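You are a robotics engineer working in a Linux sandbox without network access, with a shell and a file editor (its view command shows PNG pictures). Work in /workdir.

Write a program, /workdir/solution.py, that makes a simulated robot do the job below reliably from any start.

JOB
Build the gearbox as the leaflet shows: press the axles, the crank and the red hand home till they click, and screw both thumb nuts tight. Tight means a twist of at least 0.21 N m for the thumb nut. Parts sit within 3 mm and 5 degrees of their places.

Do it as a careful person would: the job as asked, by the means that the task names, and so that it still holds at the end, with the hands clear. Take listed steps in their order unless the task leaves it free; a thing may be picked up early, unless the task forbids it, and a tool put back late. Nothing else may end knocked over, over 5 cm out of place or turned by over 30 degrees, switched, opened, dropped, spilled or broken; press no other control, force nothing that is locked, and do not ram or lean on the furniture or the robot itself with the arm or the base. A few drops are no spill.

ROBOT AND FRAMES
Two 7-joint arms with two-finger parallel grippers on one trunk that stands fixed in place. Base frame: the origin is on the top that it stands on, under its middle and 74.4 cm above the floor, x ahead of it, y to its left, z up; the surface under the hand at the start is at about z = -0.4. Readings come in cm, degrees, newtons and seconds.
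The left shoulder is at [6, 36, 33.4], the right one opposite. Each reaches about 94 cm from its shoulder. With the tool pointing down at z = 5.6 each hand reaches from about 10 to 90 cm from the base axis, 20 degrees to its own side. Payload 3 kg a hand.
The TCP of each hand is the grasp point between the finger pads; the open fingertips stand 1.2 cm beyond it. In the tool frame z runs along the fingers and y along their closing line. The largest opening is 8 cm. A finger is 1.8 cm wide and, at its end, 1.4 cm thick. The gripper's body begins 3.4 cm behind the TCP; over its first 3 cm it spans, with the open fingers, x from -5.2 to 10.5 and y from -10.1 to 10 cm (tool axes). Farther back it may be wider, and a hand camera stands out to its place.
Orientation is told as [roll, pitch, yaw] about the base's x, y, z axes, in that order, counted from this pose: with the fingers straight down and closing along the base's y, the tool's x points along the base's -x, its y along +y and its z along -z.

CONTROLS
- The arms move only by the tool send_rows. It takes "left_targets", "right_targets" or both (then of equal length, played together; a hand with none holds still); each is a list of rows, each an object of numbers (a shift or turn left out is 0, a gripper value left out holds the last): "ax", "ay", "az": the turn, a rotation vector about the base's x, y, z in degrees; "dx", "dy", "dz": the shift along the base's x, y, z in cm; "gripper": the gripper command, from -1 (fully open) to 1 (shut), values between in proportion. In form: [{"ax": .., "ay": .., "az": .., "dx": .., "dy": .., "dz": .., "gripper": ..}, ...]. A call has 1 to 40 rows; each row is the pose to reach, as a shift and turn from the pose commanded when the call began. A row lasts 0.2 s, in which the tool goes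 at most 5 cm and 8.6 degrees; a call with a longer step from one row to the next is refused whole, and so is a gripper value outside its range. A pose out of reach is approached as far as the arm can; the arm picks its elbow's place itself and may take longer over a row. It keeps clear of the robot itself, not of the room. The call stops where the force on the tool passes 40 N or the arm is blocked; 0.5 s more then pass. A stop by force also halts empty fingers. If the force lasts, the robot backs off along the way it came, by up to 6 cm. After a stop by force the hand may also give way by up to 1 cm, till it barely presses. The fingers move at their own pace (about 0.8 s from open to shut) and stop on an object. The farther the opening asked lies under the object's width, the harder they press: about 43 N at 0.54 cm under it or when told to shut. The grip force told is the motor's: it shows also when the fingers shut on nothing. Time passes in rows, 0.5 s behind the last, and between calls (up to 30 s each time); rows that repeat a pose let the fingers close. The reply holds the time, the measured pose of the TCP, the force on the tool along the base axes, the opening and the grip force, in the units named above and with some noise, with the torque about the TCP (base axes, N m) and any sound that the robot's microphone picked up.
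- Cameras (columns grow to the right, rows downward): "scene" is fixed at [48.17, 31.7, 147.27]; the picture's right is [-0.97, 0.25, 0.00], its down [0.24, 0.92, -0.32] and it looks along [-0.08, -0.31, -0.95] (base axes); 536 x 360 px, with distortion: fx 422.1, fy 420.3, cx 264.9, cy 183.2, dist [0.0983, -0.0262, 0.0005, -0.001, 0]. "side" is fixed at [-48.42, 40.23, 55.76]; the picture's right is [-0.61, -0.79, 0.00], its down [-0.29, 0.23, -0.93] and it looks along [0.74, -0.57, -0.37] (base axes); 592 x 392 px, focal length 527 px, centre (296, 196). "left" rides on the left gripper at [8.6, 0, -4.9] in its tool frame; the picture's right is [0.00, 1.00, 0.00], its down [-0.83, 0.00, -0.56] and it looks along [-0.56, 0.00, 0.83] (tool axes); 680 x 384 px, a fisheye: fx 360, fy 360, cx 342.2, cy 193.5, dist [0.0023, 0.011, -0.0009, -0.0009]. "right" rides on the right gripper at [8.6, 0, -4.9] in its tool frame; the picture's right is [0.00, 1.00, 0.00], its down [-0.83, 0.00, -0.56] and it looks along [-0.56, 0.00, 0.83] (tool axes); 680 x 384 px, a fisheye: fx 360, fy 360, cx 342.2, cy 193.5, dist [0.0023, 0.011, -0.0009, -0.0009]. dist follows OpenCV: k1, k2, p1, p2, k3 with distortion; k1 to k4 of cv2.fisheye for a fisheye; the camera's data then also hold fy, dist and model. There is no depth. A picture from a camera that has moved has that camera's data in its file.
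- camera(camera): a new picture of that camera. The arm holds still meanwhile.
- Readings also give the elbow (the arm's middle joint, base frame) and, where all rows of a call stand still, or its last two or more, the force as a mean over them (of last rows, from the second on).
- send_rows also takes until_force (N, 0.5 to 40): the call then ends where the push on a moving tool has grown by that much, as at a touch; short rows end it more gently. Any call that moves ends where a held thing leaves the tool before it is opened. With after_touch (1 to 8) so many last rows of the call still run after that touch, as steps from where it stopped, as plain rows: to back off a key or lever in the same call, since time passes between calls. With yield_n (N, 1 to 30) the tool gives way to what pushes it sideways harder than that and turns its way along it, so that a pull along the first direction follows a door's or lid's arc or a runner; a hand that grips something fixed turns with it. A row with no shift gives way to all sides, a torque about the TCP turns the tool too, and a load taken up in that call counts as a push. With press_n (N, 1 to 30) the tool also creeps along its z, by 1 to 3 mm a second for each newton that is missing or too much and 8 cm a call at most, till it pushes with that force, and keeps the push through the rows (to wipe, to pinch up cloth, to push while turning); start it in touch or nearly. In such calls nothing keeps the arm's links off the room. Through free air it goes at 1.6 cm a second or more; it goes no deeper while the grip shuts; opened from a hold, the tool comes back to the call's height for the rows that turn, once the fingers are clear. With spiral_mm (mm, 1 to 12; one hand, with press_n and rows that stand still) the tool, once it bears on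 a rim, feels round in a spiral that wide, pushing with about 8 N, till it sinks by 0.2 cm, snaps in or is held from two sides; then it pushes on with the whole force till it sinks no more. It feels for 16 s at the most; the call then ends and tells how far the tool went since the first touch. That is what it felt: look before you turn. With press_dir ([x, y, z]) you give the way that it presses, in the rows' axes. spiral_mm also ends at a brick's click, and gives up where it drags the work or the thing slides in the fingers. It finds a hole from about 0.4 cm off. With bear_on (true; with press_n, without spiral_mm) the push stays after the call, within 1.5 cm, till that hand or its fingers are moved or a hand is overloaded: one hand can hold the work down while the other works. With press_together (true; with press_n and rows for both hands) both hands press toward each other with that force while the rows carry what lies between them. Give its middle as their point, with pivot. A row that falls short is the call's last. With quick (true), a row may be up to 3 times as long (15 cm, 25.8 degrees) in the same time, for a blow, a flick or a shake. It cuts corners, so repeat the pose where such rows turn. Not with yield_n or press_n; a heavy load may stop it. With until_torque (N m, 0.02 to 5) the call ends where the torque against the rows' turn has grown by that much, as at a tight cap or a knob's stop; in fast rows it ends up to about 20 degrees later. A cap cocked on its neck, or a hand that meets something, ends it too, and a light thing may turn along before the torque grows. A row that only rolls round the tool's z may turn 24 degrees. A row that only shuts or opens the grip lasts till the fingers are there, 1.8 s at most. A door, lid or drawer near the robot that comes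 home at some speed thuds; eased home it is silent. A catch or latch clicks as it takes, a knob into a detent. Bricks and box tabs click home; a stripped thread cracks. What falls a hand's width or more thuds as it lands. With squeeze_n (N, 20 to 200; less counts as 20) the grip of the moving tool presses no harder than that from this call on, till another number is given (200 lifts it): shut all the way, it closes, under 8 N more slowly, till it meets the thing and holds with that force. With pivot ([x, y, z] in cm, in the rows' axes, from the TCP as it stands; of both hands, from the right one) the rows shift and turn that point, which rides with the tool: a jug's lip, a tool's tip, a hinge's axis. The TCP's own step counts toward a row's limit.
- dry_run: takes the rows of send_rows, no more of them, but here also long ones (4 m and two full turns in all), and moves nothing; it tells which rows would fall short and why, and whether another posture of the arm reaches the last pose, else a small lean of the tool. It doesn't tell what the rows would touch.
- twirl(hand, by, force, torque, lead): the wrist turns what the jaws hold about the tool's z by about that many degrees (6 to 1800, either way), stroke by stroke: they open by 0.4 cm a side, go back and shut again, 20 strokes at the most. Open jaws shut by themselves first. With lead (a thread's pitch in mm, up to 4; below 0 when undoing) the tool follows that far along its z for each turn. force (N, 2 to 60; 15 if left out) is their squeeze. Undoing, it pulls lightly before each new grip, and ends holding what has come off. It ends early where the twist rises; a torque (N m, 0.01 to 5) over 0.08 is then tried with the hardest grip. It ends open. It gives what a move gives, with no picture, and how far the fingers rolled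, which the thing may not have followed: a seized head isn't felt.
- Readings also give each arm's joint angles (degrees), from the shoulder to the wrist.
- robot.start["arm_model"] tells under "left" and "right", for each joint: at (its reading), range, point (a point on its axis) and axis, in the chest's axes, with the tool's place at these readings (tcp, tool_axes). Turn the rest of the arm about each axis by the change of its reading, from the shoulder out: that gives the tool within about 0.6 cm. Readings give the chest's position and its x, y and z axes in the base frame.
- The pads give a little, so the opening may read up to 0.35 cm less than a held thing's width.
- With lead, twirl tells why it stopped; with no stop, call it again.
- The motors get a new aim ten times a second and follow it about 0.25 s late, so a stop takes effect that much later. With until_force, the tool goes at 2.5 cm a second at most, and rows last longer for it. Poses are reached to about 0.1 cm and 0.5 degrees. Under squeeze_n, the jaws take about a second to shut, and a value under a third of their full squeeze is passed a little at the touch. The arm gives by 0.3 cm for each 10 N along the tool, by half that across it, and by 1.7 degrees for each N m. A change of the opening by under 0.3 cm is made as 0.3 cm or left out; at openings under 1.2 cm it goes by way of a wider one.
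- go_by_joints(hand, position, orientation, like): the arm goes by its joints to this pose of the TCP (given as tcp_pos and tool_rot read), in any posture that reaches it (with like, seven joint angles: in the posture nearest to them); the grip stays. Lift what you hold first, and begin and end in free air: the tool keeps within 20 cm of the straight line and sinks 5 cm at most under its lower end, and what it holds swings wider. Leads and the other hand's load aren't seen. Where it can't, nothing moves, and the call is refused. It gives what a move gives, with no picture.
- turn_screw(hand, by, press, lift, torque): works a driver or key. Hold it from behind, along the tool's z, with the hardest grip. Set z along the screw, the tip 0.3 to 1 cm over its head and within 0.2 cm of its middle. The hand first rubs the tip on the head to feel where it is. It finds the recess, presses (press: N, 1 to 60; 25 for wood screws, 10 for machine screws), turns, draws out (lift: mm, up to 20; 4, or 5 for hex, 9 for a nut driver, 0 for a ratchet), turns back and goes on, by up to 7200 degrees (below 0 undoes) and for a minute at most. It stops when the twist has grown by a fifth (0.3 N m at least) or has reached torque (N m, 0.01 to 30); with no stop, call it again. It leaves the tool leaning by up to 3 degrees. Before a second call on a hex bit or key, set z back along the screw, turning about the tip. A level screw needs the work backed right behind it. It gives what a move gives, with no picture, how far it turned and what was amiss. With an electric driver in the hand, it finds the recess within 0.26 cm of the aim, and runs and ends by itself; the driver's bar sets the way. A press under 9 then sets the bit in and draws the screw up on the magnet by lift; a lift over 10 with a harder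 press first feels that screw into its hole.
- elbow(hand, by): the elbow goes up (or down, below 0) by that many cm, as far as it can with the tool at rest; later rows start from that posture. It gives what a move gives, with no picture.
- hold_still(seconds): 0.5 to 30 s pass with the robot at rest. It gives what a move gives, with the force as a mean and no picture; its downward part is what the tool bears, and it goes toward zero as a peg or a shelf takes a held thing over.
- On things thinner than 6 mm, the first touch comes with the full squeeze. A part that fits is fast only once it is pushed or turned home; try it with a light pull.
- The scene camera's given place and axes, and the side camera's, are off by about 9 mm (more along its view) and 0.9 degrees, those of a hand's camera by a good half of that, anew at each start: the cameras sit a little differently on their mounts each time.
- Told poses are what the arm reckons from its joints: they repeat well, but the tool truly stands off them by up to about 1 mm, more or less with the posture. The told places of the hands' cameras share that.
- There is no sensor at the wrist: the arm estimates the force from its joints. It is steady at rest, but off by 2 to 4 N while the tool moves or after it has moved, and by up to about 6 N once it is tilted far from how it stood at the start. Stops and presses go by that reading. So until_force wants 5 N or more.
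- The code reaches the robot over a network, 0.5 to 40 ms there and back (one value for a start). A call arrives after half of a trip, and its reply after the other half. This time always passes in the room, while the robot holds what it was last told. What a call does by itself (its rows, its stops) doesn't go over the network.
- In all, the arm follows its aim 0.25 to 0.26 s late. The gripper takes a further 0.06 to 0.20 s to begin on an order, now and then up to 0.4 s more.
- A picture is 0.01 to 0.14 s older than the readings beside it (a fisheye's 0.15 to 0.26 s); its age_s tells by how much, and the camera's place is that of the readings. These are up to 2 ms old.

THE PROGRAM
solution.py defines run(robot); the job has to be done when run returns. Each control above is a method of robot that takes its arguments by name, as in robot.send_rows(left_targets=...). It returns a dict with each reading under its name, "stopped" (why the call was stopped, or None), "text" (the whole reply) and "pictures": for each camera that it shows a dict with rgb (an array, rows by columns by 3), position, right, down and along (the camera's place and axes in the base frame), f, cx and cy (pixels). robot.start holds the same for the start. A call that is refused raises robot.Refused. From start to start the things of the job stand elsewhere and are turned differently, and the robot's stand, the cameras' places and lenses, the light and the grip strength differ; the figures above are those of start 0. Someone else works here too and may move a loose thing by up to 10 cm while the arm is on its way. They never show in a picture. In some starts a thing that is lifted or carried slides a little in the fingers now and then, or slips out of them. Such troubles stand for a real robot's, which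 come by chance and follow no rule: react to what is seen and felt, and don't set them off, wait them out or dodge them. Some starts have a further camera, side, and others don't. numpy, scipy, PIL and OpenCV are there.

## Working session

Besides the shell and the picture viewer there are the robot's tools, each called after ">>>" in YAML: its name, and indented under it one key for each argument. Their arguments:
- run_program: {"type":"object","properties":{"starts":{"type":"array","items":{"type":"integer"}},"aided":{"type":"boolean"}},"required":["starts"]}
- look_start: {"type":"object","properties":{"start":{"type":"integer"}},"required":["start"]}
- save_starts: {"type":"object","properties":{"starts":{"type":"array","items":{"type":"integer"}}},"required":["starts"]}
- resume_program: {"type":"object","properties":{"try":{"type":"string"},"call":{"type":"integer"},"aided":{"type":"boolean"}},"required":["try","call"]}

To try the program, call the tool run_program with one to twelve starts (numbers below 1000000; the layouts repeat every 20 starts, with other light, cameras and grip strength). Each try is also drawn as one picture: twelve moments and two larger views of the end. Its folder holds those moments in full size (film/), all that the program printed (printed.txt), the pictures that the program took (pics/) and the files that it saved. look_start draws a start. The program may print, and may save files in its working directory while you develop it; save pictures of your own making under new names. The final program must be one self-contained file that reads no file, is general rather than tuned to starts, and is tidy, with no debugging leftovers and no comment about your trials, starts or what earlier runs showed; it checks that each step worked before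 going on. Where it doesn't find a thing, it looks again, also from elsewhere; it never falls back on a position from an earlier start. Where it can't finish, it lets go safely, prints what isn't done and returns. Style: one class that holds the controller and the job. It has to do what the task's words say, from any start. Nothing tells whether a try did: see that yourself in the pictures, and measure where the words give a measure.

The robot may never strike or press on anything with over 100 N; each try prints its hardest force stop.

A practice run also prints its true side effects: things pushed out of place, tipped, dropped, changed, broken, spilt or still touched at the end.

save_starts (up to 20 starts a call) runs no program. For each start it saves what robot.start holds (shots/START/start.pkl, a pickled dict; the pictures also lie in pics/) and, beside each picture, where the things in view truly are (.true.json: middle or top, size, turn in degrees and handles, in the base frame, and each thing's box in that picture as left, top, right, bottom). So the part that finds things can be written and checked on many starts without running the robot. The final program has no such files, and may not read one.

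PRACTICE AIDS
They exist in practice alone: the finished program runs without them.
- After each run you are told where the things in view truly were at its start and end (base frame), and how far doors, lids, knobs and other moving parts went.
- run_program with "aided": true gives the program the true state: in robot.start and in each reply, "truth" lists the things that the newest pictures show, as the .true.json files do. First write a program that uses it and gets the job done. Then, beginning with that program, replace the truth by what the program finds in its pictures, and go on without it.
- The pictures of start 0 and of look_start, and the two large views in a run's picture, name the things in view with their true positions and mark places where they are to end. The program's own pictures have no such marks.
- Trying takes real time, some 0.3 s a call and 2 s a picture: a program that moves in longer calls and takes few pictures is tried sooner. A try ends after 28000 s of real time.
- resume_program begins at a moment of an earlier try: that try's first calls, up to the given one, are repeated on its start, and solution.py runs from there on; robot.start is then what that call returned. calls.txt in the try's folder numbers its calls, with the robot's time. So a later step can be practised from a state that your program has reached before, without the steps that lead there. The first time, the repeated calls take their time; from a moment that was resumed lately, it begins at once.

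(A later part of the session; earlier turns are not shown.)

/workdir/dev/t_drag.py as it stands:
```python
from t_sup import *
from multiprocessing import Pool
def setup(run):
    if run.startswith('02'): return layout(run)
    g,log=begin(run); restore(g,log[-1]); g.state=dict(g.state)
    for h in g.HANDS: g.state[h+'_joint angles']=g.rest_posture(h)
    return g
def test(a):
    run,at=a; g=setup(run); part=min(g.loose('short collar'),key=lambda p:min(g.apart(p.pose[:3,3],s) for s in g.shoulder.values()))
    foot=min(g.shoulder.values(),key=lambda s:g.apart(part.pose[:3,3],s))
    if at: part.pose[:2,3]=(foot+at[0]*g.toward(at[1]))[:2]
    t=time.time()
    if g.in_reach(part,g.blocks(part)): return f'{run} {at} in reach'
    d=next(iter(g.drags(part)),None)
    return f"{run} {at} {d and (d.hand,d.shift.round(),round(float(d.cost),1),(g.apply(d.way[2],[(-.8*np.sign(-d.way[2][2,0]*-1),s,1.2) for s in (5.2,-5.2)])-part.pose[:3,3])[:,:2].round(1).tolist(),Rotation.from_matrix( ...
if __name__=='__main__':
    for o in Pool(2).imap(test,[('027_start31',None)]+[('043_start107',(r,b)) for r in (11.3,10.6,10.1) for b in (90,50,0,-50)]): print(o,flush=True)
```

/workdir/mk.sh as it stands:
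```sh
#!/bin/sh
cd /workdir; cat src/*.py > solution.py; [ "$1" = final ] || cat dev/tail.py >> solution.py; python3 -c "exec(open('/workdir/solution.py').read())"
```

```bash
cd /workdir && cat src/60_handle.py
```

```text
    # ================================================================== taking and putting down
    def balls(self, kind):
        """Balls over a part, in its own frame."""
        corners = kind.corners
        points = np.vstack([corners[::max(len(corners) // 24, 1)], *(corners[:8] * (part, 1, 1) for part in (1, 0.6, 0.2))])
        return np.c_[points, np.full(len(points), 0.6)]

    def pick(self, pickup):
        """Looks at a part from close by, takes it and lifts it."""
        hand, part, kind = pickup.hand, pickup.part, pickup.part.kind
        part.taken_at, part.stuck, self.clicked = [part.pose], False, False
        self.go_to([pickup])
        view = self.look(hand)
        pose = self.refit([view], kind, part.pose, (24, 14, 8, 5, 4))
        agreement = self.agreement(view, self.shape(kind, pose), pose)
        if agreement is None or agreement < 0.3 and part.confirmed:
            pose = part.pose
        elif agreement < 0.3:
            raise self.Setback(f"the {part.name} is not where it was", part)
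        correction = pose @ np.linalg.inv(part.pose)
        pickup.way, part.pose = correction @ np.array(pickup.way), correction @ pickup.pose
        if self.move(hand, pickup.way[1]) and self.lower(hand, pickup.way[2], 0.5, 10) < 0.35:
            self.grip(hand, 0, squeeze_n=200)
        if not self.squeezes(hand) or abs(self.opening(hand) - pickup.width) > (0.4 if part.pose[2, 2] > 0.995 else 1):
            self.barred[hand].append(pickup.joints)
            self.release(hand, pickup.opening, pickup.way)
            raise self.Setback(f"the fingers missed the {part.name}", part)
        held, balls = np.linalg.inv(self.tool(hand)) @ part.pose, self.balls(kind)
        held[1, 3] = pickup.held[1, 3]
        balls[:, :3] = self.apply(held, balls[:, :3])
        self.load = SimpleNamespace(hand=hand, part=part, pickup=pickup, held=held, balls=balls, width=self.opening(hand))
        self.move(hand, pickup.way[1], 0.6)
        self.move(hand, pickup.way[0])

    def release(self, hand, opening, way):
        """Opens the fingers and goes back up a way."""
        self.load = None
        self.grip(hand, opening)
        for pose in way[-2::-1]:
            self.move(hand, pose, 1.5)

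    def seek(self, hand, mouth, depth=0.8):
        """Feels round a pose till the part sinks so deep into a hole or on to a pin; returns the shift that did it.

        The part may have slid in the fingers, so the highest touch tells the true level of the mouth.
        """
        sideways, pecks, heights, level = self.heading(mouth[:3, 1]), list(self.PECKS), {}, 0.0
        self.move(hand, self.raised(mouth, self.above(hand, mouth)))
        self.lower(hand, self.raised(mouth, 1.2), 0.3)
        while pecks:
            along, across = peck = pecks.pop(0)
            aside = along * self.toward(sideways - 90) + across * self.toward(sideways)
            if heights:
                self.move(hand, self.shifted(self.raised(mouth, self.above(hand, mouth)), aside))
            self.lower(hand, self.shifted(self.raised(mouth, level - depth - 0.35), aside), 0.12)
            heights[peck] = self.above(hand, mouth)
            if heights[peck] < level - depth:
                return aside + (0, 0, level)
            level, deepest = max(heights.values()), min(heights, key=heights.get)
            if heights[deepest] < level - depth - 0.05:
                pecks.insert(0, deepest)
            self.move(hand, self.raised(self.aim[hand], 1.3))
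        self.move(hand, self.raised(mouth, 3))
        raise self.Setback(f"the {self.load.part.name} did not go on", self.base)

    def put_down(self, stations):
        """Puts the carried part down at the first of some stations that the arm gets to."""
        part = self.load.part
        station = self.go_to(stations)
        self.move(station.hand, station.way[1])
        shift = self.seek(station.hand, self.raised(station.way[2], 2.4)) if self.holders_of(station.pose) else 0
        self.lower(station.hand, self.shifted(station.way[2], shift), 0.3)
        self.release(station.hand, station.opening, station.way)
        part.pose = station.pose

    def drag(self, part):
        """Draws a part that no hand can take to where one can; tells whether there was a way."""
        try:
            station = self.go_to(self.drags(part))
        except self.Setback:
            return False
        hand, way = station.hand, station.way
        if self.move(hand, way[1], 0.5) and self.lower(hand, self.raised(way[2], -0.9), 0.1) < 1.3:
            pressing = self.raised(way[2], self.above(hand, way[2]) - 0.3)
            self.move(hand, pressing, 0.1)
            self.move(hand, self.shifted(pressing, station.shift), 0.4, until_force=20)
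            part.pose = self.shifted(part.pose, station.shift)
        self.barred[hand].append(station.joints)
        self.release(hand, 8, self.way_to(self.aim[hand], 1.2, 1.5))
        return True

    def let_go(self):
        """Puts what a hand still carries back where it was taken, or on a free spot, or else down where the hand is."""
        if not self.load:
            return
        hand, pickup = self.load.hand, self.load.pickup
        back = [] if any(self.on_pin(pickup.pose, step) for step in self.steps) else [pickup] * 2
        for stations in back, self.setdowns(pickup, self.load.held, SimpleNamespace(hand=hand, tilt=0)):
            with suppress(self.Setback):
                if self.load:
                    self.put_down(stations)
        if self.load:
            way, self.load = [self.aim[hand], self.raised(self.aim[hand], self.table + 1.3 - self.aim[hand][2, 3])], None
            self.lower(hand, way[1], 0.5)
            self.release(hand, self.opening(hand) + 1.2, way)

    # ================================================================== fitting
    def support(self, view, shape, pose):
        """The share of a shape's outline that lies on edges of a picture, lengthwise or else crosswise."""
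        camera = np.linalg.inv(pose) @ self.camera(view)
        rows = self.edges(view, shape, camera, 5)
        here, *aside = (self.project(view, rows[:, :3] + by, camera) for by in ((0, 0, 0), (0.1, 0, 0), (0, 0.1, 0)))
        weights = np.minimum(((aside - here) * rows[:, 3:5]).sum(2) ** 2, 1)
        return ((weights @ ((rows[:, 8] > 0.5) & (np.abs(rows[:, 7]) < 3)) + 12) / (weights.sum(1) + 20)).min()

    def sight_base(self, hand):
        """Corrects the base's pose by a picture from close by."""
        view, shape = self.look(hand), self.shape(self.base.kind, self.base.pose)
        if self.load:
            carried = np.linalg.inv(self.base.pose) @ self.load.part.pose
            shape["cover"] = shape.get("cover", []) + [self.apply(carried, solid)
                                                       for solid in self.solids(self.load.part.kind.shape)]
        self.base.pose[2, 3] = self.table
        pose = self.fit([view], shape, self.base.pose, (0.3, 0.3, 0.1, 0, 0, 0.7), (6, 3, 2))
        if self.support(view, shape, pose) > 0.45:
            self.base.pose = self.raised(pose, self.table - pose[2, 3])
        elif not self.base.confirmed:
            raise self.Setback("the base is not where it was", self.base)

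    def thread(self, step):
        """Brings the carried part over its hole or pin, lowers it, turning a gear till its teeth mesh, and lets go."""
        hand, part, held = self.load.hand, self.load.part, self.load.held
        station = self.go_to(self.deliveries(hand, step, held, self.blocks()))
        self.sight_base(hand)
        over, mouth, _ = self.approach(step, held, station.turn)
        shift, outward = self.seek(hand, mouth, 0.4 if step.how == "press" else 0.8), 0.1 * self.base.pose[:3, 0]
        for turn in self.MESHING if step.how == "mesh" else (0,):
            end = self.shifted(self.approach(step, held, station.turn + turn)[2], shift + bool(turn) * outward)
            if turn:
                self.move(hand, self.raised(self.aim[hand], 0.7))
                self.move(hand, self.raised(end, self.above(hand, end)))
            if self.lower(hand, end, 0.2, 11 if turn else 7) < 0.55:
                break
        for force in (12, 24) if step.how == "press" and self.above(hand, end) < 1.6 else ():
            if force == 12 or not self.clicked:
                self.move(hand, self.raised(end, -0.9), 0.08, until_force=force)
        self.release(hand, part.kind.width + 1, [self.raised(self.aim[hand], -self.above(hand, over)), end])

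    def either_hand(self, options, x):
        """Yields stations of both hands at a place along the base, where they may touch what stands there."""
        blocks, place = self.blocks(), self.apply(self.base.pose, (x, 0, 0))
        return self.both_stations(options, blocks[np.hypot(*(blocks[:, :2] - place[:2]).T) > 0.8])

    def feel(self, x, top, straddle=0.0, press=False):
        """Lowers the fingertips on to a place along the base, and may press there till it clicks.

        Returns by how much they stay higher than the top that is expected.
        """
        options = []
        for yaw, tilt in product(range(0, 360, 15), self.TILTS):
            local = self.pose((x, 0, top), yaw, tilt) @ self.DOWN @ self.pose((0.8 * np.sign(tilt), 0, -1.2))
            options.append(SimpleNamespace(way=[self.raised(self.base.pose @ local, up) for up in (4.5, 0.2)],
                                           local=local, opening=straddle, cost=abs(tilt) / 25))
        station = self.go_to(self.either_hand(options, x))
        hand = station.hand
        self.sight_base(hand)
        goal = self.base.pose @ station.local
        if self.lower(hand, self.raised(goal, 1), 0.4) < 0.2:
            self.lower(hand, self.raised(goal, -0.7), 0.1)
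        high = self.above(hand, goal)
        for depth in np.arange(0.5, 2.4, 0.25) if press and -0.3 < high < 1.4 else ():
            drift = (self.tool(hand) - self.aim[hand])[:3, 3] * (1, 1, 0)
            self.move(hand, self.shifted(self.raised(goal, high - depth), -drift), 0.1)
            high = self.above(hand, goal)
            if self.clicked or self.state["stopped"] or self.force(hand)[2] > self.FIRM:
                break
        self.move(hand, self.raised(goal, 4.5), 1.5)
        return high

    def free_turn(self, hand, poses, blocks):
        """How many of some poses the tool can go through from where it is."""
        postures = self.trace(hand, self.joints(hand), poses, self.scene(hand, blocks), self.opening(hand))
        short = re.search(r"row (\d+)", self.robot.dry_run(**self.rows(hand, poses))["text"])
        return max(min(len(postures), int(short[1]) - 2 if short else len(poses)), 0)

    def screw(self, step, high):
        """Runs a nut that stands so high down its stud, stroke by stroke; tells whether it then resisted two twists."""
        nut = self.part("nut", self.base.pose @ self.seat(step), 1)

        def turned(tool, angle, up=0.0):
            return nut.pose @ self.pose((0, 0, max(up, 0.05)), -angle) @ np.linalg.inv(nut.pose) @ tool

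        options = [grasp for tilt in self.TILTS for grasp in self.grasps(nut, tilt, 0.8)]
        for option in options:
            option.way = [self.raised(option.way[-1], 4)] + [turned(option.way[-1], angle) for angle in (0, 20, 0, -20, 0)]
            option.cost *= 3
        station = self.go_to(self.either_hand(options, step.x))
        hand, tool, blocks = station.hand, station.way[-1], self.blocks()
        blocks = blocks[np.hypot(*(blocks[:, :2] - nut.pose[:2, 3]).T) > 0.8]
        if self.lower(hand, turned(tool, 0, high), 0.5) > 0.3:
            return False
        first, last = (sign * 8 * self.free_turn(hand, [turned(tool, sign * angle, high) for angle in range(8, 121, 8)], blocks)
                       for sign in (-1, 1))

        def turn_to(angle, pace, lead=0.0, **options):
            start = -self.heading((self.aim[hand] @ np.linalg.inv(tool))[:3, 0])
            angles = np.linspace(start, angle, int(np.clip(np.ceil(abs(angle - start) / pace), 1, 40)) + 1)[1:]
            self.follow(hand, [turned(tool, each, high - lead * (each - start) / 360) for each in angles], **options)
            return (-self.heading((self.tool(hand) @ np.linalg.inv(tool))[:3, 0]) - start) / 360

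        resisted = 0
        for _ in range(150 if last - first > 30 else 0):
            turn_to(first, 8)
            turn_to(first + 4, 2)
            self.grip(hand, 0, squeeze_n=20 if high > -0.1 else 35)
            if high <= -0.1:
                turn_to(first + 24, 1.5, until_torque=self.TIGHT)
                resisted += "torque" in (self.state["stopped"] or "")
            if resisted < 2:
                high -= self.PITCH * turn_to(last, 8, self.PITCH, squeeze_n=20, until_torque=1.5 * self.TIGHT)
            self.grip(hand, station.opening)
            if resisted == 2 or high < -0.8:
                break
        self.move(hand, self.raised(self.aim[hand], 3.5), 1.5)
        return resisted == 2

    def settle(self, part, step):
        """Presses or screws home a part that is on its pin, as its step asks, and checks that it sits at its height."""
        kind, seat, pressed, high = part.kind, self.base.pose @ self.seat(step), step.how == "press", 0
        if "collar" in part.name:
            hand = min(self.HANDS, key=lambda hand: np.linalg.norm((self.tool(hand) - seat)[:3, 3]))
            seen = (self.agreement(self.look(hand), self.shape(kind, seat), seat) or 0) > 0.4
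            high = 0 if seen or self.belief(self.inspect(seat[:3, 3], 3), kind, seat) > 0.35 else -9
        elif not (pressed and self.clicked):
            high = self.feel(step.x, step.home + kind.top, kind.straddle, pressed)
            high = 0 if pressed and self.clicked else high
        if step.how == "screw" and -0.3 < high < 1.5:
            high = self.feel(step.x, step.home + kind.top, kind.straddle) if self.screw(step, high) else 1
            if high > 0.2:
                raise self.Setback("the nut did not come tight")
        turn, tolerance = self.heading((np.linalg.inv(seat) @ part.pose)[:3, 0]), 0.1 if pressed else 0.3
        part.pose = self.raised(seat @ self.pose(yaw=turn), high if high > -tolerance else 12)
        part.stuck = high > tolerance or high < -tolerance and pressed
        if high < -tolerance:
            raise self.Setback(f"the {part.name} is not at its place", part)
        if high > tolerance:
            raise self.Setback(f"the {part.name} sits {high * 10:.0f} mm high")
        part.seat = self.seat(step, turn)

    # ================================================================== the job
    def recover(self, setback, step):
        """Empties the hand and finds again what a setback has put in doubt."""
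        print(f"Setback: {setback.args[0]}.")
        things = [self.load.part] if self.load else []
        things += [thing for thing in setback.args[1:] if not (things and thing is things[0])]
        self.let_go()
        for thing in things:
            seat = self.base.pose @ self.seat(step)
            if thing is self.base:
                self.locate(thing)
            elif not self.on_pin(thing.pose, step):
                for holder in self.holders_of(thing.pose):
                    self.locate(holder)
                self.locate(thing, thing.taken_at + [self.raised(seat, up) for up in np.arange(0, step.entry - step.home, 0.4)])

    def attempt(self, step):
        """Takes a step one move further, keeping to a part that was taken before; tells whether it is done."""
        if not self.loose(step.name):
            self.search([], [step.name], True)
        parts = self.loose(step.name)
        if not parts:
            raise self.Setback(f"the {step.name} was not found")
        threaded = [part for part in parts if self.on_pin(part.pose, step)]
        if threaded and not threaded[0].stuck:
            self.settle(threaded[0], step)
            return True
        parts = threaded or [part for part in parts if part.taken_at] or parts
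        pickup, taker = self.plan(step, parts)
        if not pickup:
            self.drag(parts[0])
            raise self.Setback(f"no hand got at the {step.name}", parts[0])
        self.pick(pickup)
        if taker:
            self.put_down(self.setdowns(pickup, self.load.held, taker))
        else:
            self.thread(step)
        return False

    def make_room(self, _):
        """Moves a part away that no hand would get at once the gearbox stands; tells whether none is left to move."""
        cornered = [part for part in self.parts if part.name not in ("base", "holder", "axle")
                    and self.effort(part, self.blocks(part, True)) == np.inf]
        pickups = [pickup for part in cornered for pickup in self.all_pickups(part, self.blocks(part))]
        for pickup in sorted(pickups, key=lambda pickup: pickup.cost)[:12]:
            taker = SimpleNamespace(hand=pickup.hand, tilt=0)
            if next(self.setdowns(pickup, pickup.held, taker), None):
                self.pick(pickup)
                self.put_down(self.setdowns(pickup, self.load.held, taker))
                return False
        for part in cornered:
            if all(pickup.part is not part for pickup in pickups) and self.drag(part):
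                raise self.Setback(f"no hand got at the {part.name}", part)
        return True

    def persist(self, action, step):
        """Repeats an action until it is done, recovering from its setbacks."""
        self.barred = {hand: [] for hand in self.HANDS}
        for part in self.parts:
            part.confirmed = False
        for _ in range(24):
            try:
                if action(step):
                    return
            except self.Setback as setback:
                self.recover(setback, step)
        raise self.Setback(f"too many tries at the {step.name}")

    def build(self):
        """Does the leaflet's steps in their order, and tells what is left if it cannot finish."""
        left = list(self.steps)
        try:
            self.survey()
            with suppress(self.Setback):
                self.persist(self.make_room, left[0])
            while left:
                self.persist(self.attempt, left[0])
                left.pop(0)
            print("The gearbox is built.")
        except (self.Setback, self.robot.Refused) as trouble:
            print(f"Stopped: {trouble.args[0]}. Not done: {', '.join(step.name for step in left)}.")
            self.let_go()
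        for hand in self.HANDS:
            self.park(hand)


def run(robot):
    GearboxBuilder(robot).build()
```

```bash
cd /workdir && sed -i 's/g.in_reach(part,g.blocks(part))/g.effort(part,g.blocks(part))<np.inf/' dev/t_drag.py && ./mk.sh && cd dev && cat t_sup.py && time OMP_NUM_THREADS=1 timeout 550 python3 t_drag.py
```

```text
from replay import *
def restore(g,l):
    g.seating=l['seating']; g.table=l['table']; g.parts=[]
    for n,p,s in l['parts']: q=g.part(n,p,1); q.seat=s; g.parts.append(q)
    g.base=([q for q in g.parts if q.name=='base']+[None])[0]
def begin(run):
    g,log=load(run); S=pickle.load(open(f'/workdir/runs/{run}/states.pkl','rb')); st=pickle.loads(S[min(S)]); vars(g).update(st); return g,log
if __name__=='__main__':
  g,log=begin(sys.argv[1])
  for l in log:
    if l['by'].startswith('sight_base') and l['n']<int(sys.argv[2]):
        restore(g,l); v=mk(g,l); B=g.base.pose; sh=g.shape(g.base.kind,B); t=time.time()
        if l['held'] is not None: sh['cover']=sh.get('cover',[])+[g.apply(np.linalg.inv(B)@l['tool']@l['held'],s) for s in g.solids(g.kinds[l['cur']].shape)]
        sp=(0.3,0.3,0.1,0,0,0.7); P0=g.fit([v],g.base.kind.shape,B,sp,(6,3,2)); P=g.fit([v],sh,B,sp,(6,3,2)); t=time.time()-t
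        def tr(d):
            Q=P@g.pose(d); return g.support(v,sh,g.fit([v],sh,Q,sp,(6,3,2)))
        print(l['n'],l['cur'],l['held'] is not None,g.difference(P,P0)[[0,1,5]].round(2),round(g.support(v,sh,P),2),np.round([tr(d) for d in ((1,0,0),(-2,0,0),(5.45,0,0),(0,1,0),(0,-3,0))],2),f'{t:.1f}s')
027_start31 None ('left', array([ 5., -1.,  0.]), 7.7, [[10.6, 2.7], [0.6, 0.0]], array([ 45.,   6., -75.])) 31s
043_start107 (11.3, 90) ('right', array([2., 2., 0.]), 2.9, [[-6.7, 6.8], [-0.3, -0.4]], array([65., 22., 42.])) 19s
043_start107 (11.3, 50) ('right', array([1., 3., 0.]), 1.7, [[-0.2, -0.5], [7.1, -7.0]], array([ 64., -20.,  48.])) 16s
043_start107 (11.3, 0) ('right', array([ 2., -5.,  0.]), 1.7, [[0.9, 10.4], [-0.2, 0.4]], array([63., 14., -6.])) 15s
043_start107 (11.3, -50) ('right', array([6., 3., 0.]), 3.9, [[3.6, 9.1], [-0.1, -0.6]], array([ 61.,   1., -21.])) 22s
043_start107 (10.6, 90) ('right', array([3., 4., 0.]), 3.8, [[-7.9, 6.5], [-0.2, -0.3]], array([60.,  9., 49.])) 19s
043_start107 (10.6, 50) ('right', array([ 5., -2.,  0.]), 2.1, [[-6.7, 8.5], [-0.4, 0.2]], array([60.,  1., 37.])) 12s
043_start107 (10.6, 0) ('right', array([ 4., -3.,  0.]), 2.2, [[-0.4, 0.4], [5.6, -8.1]], array([63., -7., 35.])) 14s
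043_start107 (10.6, -50) None 30s
043_start107 (10.1, 90) ('right', array([7., 1., 0.]), 3.6, [[-8.9, 6.0], [-0.4, -0.0]], array([58.,  1., 55.])) 17s
043_start107 (10.1, 50) ('right', array([ 3., -0.,  0.]), 5.0, [[-4.2, 9.9], [-0.0, 0.4]], array([64.,  5., 24.])) 9s
043_start107 (10.1, 0) ('right', array([ 2., -5.,  0.]), 3.5, [[0.1, 0.4], [6.2, -8.0]], array([62., -6., 37.])) 10s
043_start107 (10.1, -50) None 34s
real	2m19.147s
user	4m0.402s
sys	0m5.019s
```

```bash
cd /workdir && cat src/10_head.py src/15_things.py src/16_init.py src/18_kinds.py
```

```text
"""Builds the gearbox of the leaflet with two arms and their hand cameras.

Lengths are in cm, angles in degrees and forces in N. Places are in the robot's base frame,
and a pose is a 4 x 4 matrix.
"""
import re
from contextlib import suppress
from heapq import merge
from itertools import islice, product
from types import SimpleNamespace

import cv2
import numpy as np
from scipy.sparse.csgraph import dijkstra
from scipy.spatial import ConvexHull
from scipy.spatial.transform import Rotation


class GearboxBuilder:
    """The controller (kinematics, collision checks, moves, vision) and the assembly job."""

    # ------------------------------------------------------------------ the robot
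    HANDS = ("left", "right")
    SIDE = {"left": 1, "right": -1}
    DOWN = np.diag([-1.0, 1.0, -1.0, 1.0])
    # Modified Denavit-Hartenberg rows: length, sine of the twist, offset.
    LINKS = ((0, 0, 0), (0, -1, 0), (0, 1, 31.6), (8.25, 1, 0), (-8.25, -1, 38.4), (0, 1, 0), (8.8, 1, 0))
    TOOL_LENGTH = 20.7
    JOINT_SIGN = {"left": np.array([-1, 1, -1, -1, -1, -1, -1]), "right": np.array([1, 1, 1, -1, 1, -1, 1])}
    JOINT_ZERO = np.array([0, 0, 0, 0, 0, 180, 0])
    # Balls that cover an arm: link, centre in the link's frame, radius.
    ARM = np.array([
        (0, -1, 0, -28.4, 8), (0, -7, 0, -29, 9),
        (1, 0, -7.5, 0, 6), (1, 0, -3, -6, 5.5), (1, 0, 0, -12, 6), (1, 0, 0, -18, 7.5),
        (2, 0, 0, 0, 6), (2, 0, 0, 7.5, 6), (2, 0, -7, 3, 6), (2, 0, -12, 0, 6), (2, 0, -17, 0, 6),
        (3, 0, 0, -10, 6), (3, 0, 0, -6, 5), (3, 8, 6, 0, 5.5), (3, 8, 0, 0, 5.5),
        (4, -8, 9.5, 0, 6), (4, 0, 0, 6, 5.5), (4, -8, 6, 0, 5.5), (4, -8.25, 16.4, 0, 6),
        (5, 0, 7.5, 0, 5.5), (5, 0, 4, -17, 4), (6, 0, 0, 0, 5), (6, 8.8, -1, 0, 4.8), (6, 8.8, 3.5, 0, 5.2),
        (7, 0, 0, 7, 4.8)])
    # Balls that cover the gripper's body and its camera, in the tool frame.
    PALM = np.array(
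        [(0, y, -5.7, 2.3) for y in range(-8, 9, 2)] + [(0, y, -9.5, 3.0) for y in (-7.4, -3.7, 0, 3.7, 7.4)]
        + [(x, y, -4.4, 1.0) for x in (-1, 1) for y in (-9.2, 9.2)]
        + [(0, -6.5, -13, 2.8), (0, 6.5, -13, 2.8), (9.0, 0, -7.0, 2.0), (5.5, 0, -7.5, 1.5), (-3.5, 0, -7.2, 2.2)]
        + [(x, y, z, 0.7) for x, z in ((8.75, -5.05), (-4.7, -5.05)) for y in (-1.2, 1.2)])
    # The robot keeps its grippers out of a drum round each arm's foot: how far its axis lies ahead and inward
    # of the shoulder's, its radius, its bottom and its top.
    DRUM = (0.55, 9.65, 3.1, 14.5)
    MAST = np.array(
        [(0, 0, 1, 6.2), (0, 0, 5, 6.0)] + [(x, y, 11.2, 2.2) for x in (3.5, 6.8) for y in (-1.5, 1.5)]
        + [(-4.5, 0, 11.5, 3.5), (-9.5, 0, 12, 4.5)] + [(-0.21 * z, 0, 12 + z, 3.0) for z in range(0, 90, 4)])
    # Corners of a generous hull round one finger, from its pad outward.
    FINGER = np.array([(x, y, z) for x in (-1.4, 1.4) for y, z in ((-0.2, 1.6), (1.9, 1.6), (-0.2, -3.4), (3.6, -3.4))])
    # The corner of each open finger that faces the camera, and the middle of the pads along the tool.
    TIPS = {"neutral": [np.array([(0.87, 4.05 * side, 0.93), (0.87, 5.45 * side, 0.93), (0.87, 5.45 * side, -0.55)])
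                        for side in (1, -1)]}
    CAMERA = (8.6, 0, -4.9)
    PAD = 0.35
    # The most by which the arm gives for each newton, and a push that takes the stiffest fit home.
    GIVE, FIRM = 0.06, 32
    MOST_STRAIN = 4.0
    # Leans of the tool about the fingers' closing line; at those over zero the camera is on the upper side.
    TILTS = (0, 20, -20, 32, -32, 41, -41, 50, 56)

    # ------------------------------------------------------------------ the things
    # A colour is where all its rows are positive. A row weighs log(R/G), log(G/B) and log brightness,
    # each taken relative to the table's wood, and adds a constant.
    COLOURS = {
        "any": ((0, 0, 0, 1),),
        "wood": ((1, 0, 0, .06), (-1, 0, 0, .06), (0, 1, 0, .1), (0, -1, 0, .1)),
        "beech": ((1, .2, 0, -.052), (-1, 0, 0, .2), (-1, .6, 0, .075), (0, -1, -.15, .27)),
        "grey": ((-.5, -.85, 0, -.17), (0, 1, 0, .55), (1, -.6, 0, .2), (-1, .6, 0, .09), (0, 0, .3, .3)),
        "neutral": ((-.5, -.85, 0, -.1), (0, 1, 0, .55)),
        "steel": ((-.5, -.85, 0, -.14), (0, 1, 0, .55)),
        "blue": ((0, -1, 0, -.5),),
        "green": ((-1, .6, 0, -.3),),
        "orange": ((1, -.17, 0, -.22), (-.4, 1, 0, .2), (.6, .5, .1, -.15)),
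        "red": ((1, -.6, 0, -.48), (.4, -1, 0, -.2)),
        "brass": ((0, 1, .15, -.27), (-1, .17, 0, .2), (1, 0, 0, .2)),
        "brown": ((1, -.6, 0, -.085), (-1, .6, 0, .35), (0, 0, -.3, -.04), (-1, 0, 0, .36)),
        "black": ((0, -.3, -.3, -.35), (1, -.6, 0, .2), (-1, .6, 0, .12), (0, 1, 0, .6), (0, -1, 0, .3))}
    COLOURS["white"] = COLOURS["grey"]
    FOOT_PLATE = 0.2
    FRICTION = 0.5
    PLATE = 2.0
    HOLES = (-8.175, -2.725, 2.725, 8.175)
    STUDS = (-14.48, 14.48)
    STUD_TOP = 10.8
    SLOTS = (-6, -2, 2, 6)
    # The studs' pitch, and the twist in N m that a nut has to resist: 0.21 and a margin for the reading.
    PITCH, TIGHT = 0.125, 0.3
    # Where a hole is felt for, in turn: along the fingers' pads, where a part may be off most, and across them.
    PECKS = ((0, 0), (0.2, 0), (-0.2, 0), (0, 0.18), (0, -0.18), (0.4, 0), (-0.4, 0),
             (0.25, 0.2), (-0.25, -0.2), (0.25, -0.2), (-0.25, 0.2), (0.6, 0), (-0.6, 0))
    # Turns at which a wheel is tried, ever finer, over the pitch of its 24 teeth.
    MESHING = (0, 7.5, -3.75, 3.75, -5.6, -1.9, 1.9, 5.6)
    # The map of the table has cells of 1 cm and reaches this far each way from the robot.
    MAP = 130
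    # The leaflet leans back from its lower edge by at least this slope, and is no higher than this.
    LEAN, LEAFLET_TOP = 0.4, 28.5
    # The leaflet's steps: the part, its place along the base, the height of its foot over the table
    # where it meets its hole or pin and where it is home, and how it goes on.
    STEPS = (
        [("axle", x, 2.0, 0.8, "press") for x in HOLES]
        + [(f"{size} collar", x, 8.1, 2.0, "slide") for size, x in zip(("short", "short", "medium", "tall"), HOLES)]
        + [("pinion", HOLES[0], 8.1, 3.0, "slide"), ("white gear", HOLES[1], 8.1, 3.0, "mesh"),
           ("blue gear", HOLES[2], 8.1, 4.1, "mesh"), ("green gear", HOLES[3], 8.1, 5.2, "mesh")]
        + [("sleeve", x, 10.8, 2.0, "slide") for x in STUDS]
        + [("bridge", 0.0, 10.8, 7.35, "slide"), ("ring", HOLES[3], 10.5, 8.35, "slide")]
        + [("nut", x, 10.8, 8.35, "screw") for x in STUDS]
        + [("crank", HOLES[0], 9.9, 8.87, "press"), ("red hand", HOLES[3], 10.5, 9.52, "press")])

    class Setback(Exception):
        """A try did not work out: what went wrong, and the things that have to be looked for."""

    def __init__(self, robot):
        self.robot, self.state = robot, robot.start
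        self.random = np.random.default_rng(0)
        model = robot.start["arm_model"]
        self.shoulder = {hand: np.add(robot.start["chest position"], model[hand]["point"][0]) for hand in self.HANDS}
        self.limits = {hand: np.array(model[hand]["range"]) for hand in self.HANDS}
        self.seating = {hand: np.eye(4) for hand in self.HANDS}
        self.aim = {hand: self.tool(hand) for hand in self.HANDS}
        self.barred = {hand: [] for hand in self.HANDS}
        self.trail = {hand: [self.joints(hand)] for hand in self.HANDS}
        self.tints = {hand: [] for hand in self.HANDS}
        self.kinds = self.catalogue()
        self.parts, self.base, self.load = [], None, None
        self.clicked = False
        self.steps = [SimpleNamespace(name=name, x=x, entry=entry, home=home, how=how)
                      for name, x, entry, home, how in self.STEPS]
        self.table = -0.5
        self.wood = np.zeros((2 * self.MAP, 2 * self.MAP), np.uint8)
        self.margin = np.full(self.wood.shape, -99.0)
        self.free = np.array([(self.shoulder[hand] + 14 * self.toward(angle) - (back, 0, 0))[:2]
                              for hand in self.HANDS for angle in range(0, 360, 45) for back in (0, 20)])
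        self.walls = self.backward = None
        for hand in self.HANDS:
            self.widen_room(self.robot_balls(hand, self.joints(hand))[:, :2])

    # ================================================================== the kit
    def catalogue(self):
        """Every kind of thing: its coloured solids (z is its axis, 0 its foot) and the ways it can lie."""
        cylinder, box = self.cylinder, self.box

        def kind(count, shape, hold=(0, 0), rests=((0, 0),), falls=(), **traits):
            corners = np.vstack([np.vstack(solids) for solids in shape.values()])
            colour, solids = next(iter(shape.items()))
            cue = np.vstack(solids)

            def resting(pitch, roll=0):
                pose = self.pose(pitch=pitch, roll=roll)
                return self.raised(pose, -self.apply(pose, corners)[:, 2].min() * bool(pitch or roll))

            return SimpleNamespace(**{**dict(
                count=count, shape=shape, grip=hold[0], width=hold[1], corners=corners, colour=colour,
                height=corners[:, 2].max(), top=corners[np.hypot(*corners.T[:2]) < 2.5, 2].max(initial=0), length=np.ptp(cue, axis=0).max(),
                rests=[resting(*angles) for angles in rests], falls=[resting(*np.atleast_1d(angles)) for angles in falls],
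                middle=(solids[0].mean(0) + (cue.min(0) + cue.max(0)) / 2) / 2,
                area=ConvexHull(cue, qhull_options="QJ").area / 4,
                turns=1, shifts=(0,), skews=range(-75, 91, 15), mirror=0.0, ends=1, sway=35, straddle=0.0), **traits})

        def turned(colour, *steps):
            return {colour: [cylinder(radius, 0, top) for radius, top in steps]}

        label = box((9.5, 15.5), (-4.7, -2.9), (self.PLATE + 0.04,))
        pointer = np.array([(x, y, z) for x, y in ((0.9, 0.4), (0.9, -0.4), (2.35, 0)) for z in (0, 0.45)])
        bearings = [cylinder(0.97 if 5 < abs(x) < 10 else 0.46, 1, 1, x) for x in self.HOLES + self.STUDS]
        return {
            "base": kind(1, {"green": [label], "orange": [label * (-1, 1, 1)],
                             "grey": [box((-16.5, 16.5), (-5, 5), (self.PLATE,))],
                             "any": [cylinder(0.43, self.PLATE, self.PLATE, x) for x in self.HOLES]}, turns=2),
            "holder": kind(1, {"beech": [box((-8.5, 8.5), (-2.5, 2.5), (0, 3))]}, turns=2),
            "axle": kind(4, turned("steel", (0.39, 7.45)), (5.8, 0.8), rests=(), falls=(90,), mirror=7.45, ends=2, sway=-1),
            "short collar": kind(2, turned("brass", (0.9, 1.0)), (1.0, 1.8), falls=(90,), ends=2),
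            "medium collar": kind(1, turned("brass", (0.9, 2.1)), (1.5, 1.8), falls=(90,), ends=2, sway=24),
            "tall collar": kind(1, turned("brass", (0.9, 3.2)), (2.5, 1.8), falls=(90,), ends=2, sway=16),
            "pinion": kind(1, turned("orange", (1.85, 1), (0.9, 5.6), (0.5, 6.85)), (4.6, 1.8), falls=(103,), sway=24),
            "white gear": kind(1, turned("white", (3.55, 1), (1.05, 4.3)), (3.4, 2.1), falls=(130,), straddle=1.3),
            "blue gear": kind(1, turned("blue", (3.55, 1), (1.05, 3.2)), (3.1, 2.1), falls=(141,), straddle=1.3),
            "green gear": kind(1, turned("green", (3.55, 1), (0.9, 4.05), (0.5, 5.3)), (3.1, 1.8), falls=(127,)),
            "sleeve": kind(2, turned("black", (1.1, 5.35)), (4.7, 2.2), falls=(90,), ends=2, sway=12, straddle=1.3),
            "bridge": kind(1, {"brown": [box((-16.45, 16.45), (-1.58, 1.58), (0, 1))], "any": bearings}, (1.0, 3.2),
                           turns=2, shifts=(0, 3, -3, 6, -6, 10, -10, 15, -15), skews=(0,)),
            "ring": kind(1, turned("brass", (2.5, 0.9)), (1.0, 5.0), straddle=2.6),
            "nut": kind(2, {"brass": [cylinder(1.48, 0.5, 1.6), cylinder(0.7, 0, 0.6)]}, (1.2, 3.0),
                        falls=(90, 180), sway=20, straddle=1.3),
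            "crank": kind(1, {"orange": [cylinder(1.1, 0, 1.6), box((0, 3.92), (-0.65, 0.65), (0, 0.6))],
                              "black": [cylinder(0.57, 0.6, 2.8, 3.33)]}, (1.6, 2.2), ((6.5, 90), (6.5, -90), (0, 0)),
                          turns=8, skews=range(-45, 46, 15)),
            "red hand": kind(1, {"red": [cylinder(1.1, 0, 1.6), pointer]}, (1.45, 2.2),
                             falls=((28, 90), (28, -90), (0, 180)), turns=12)}
```

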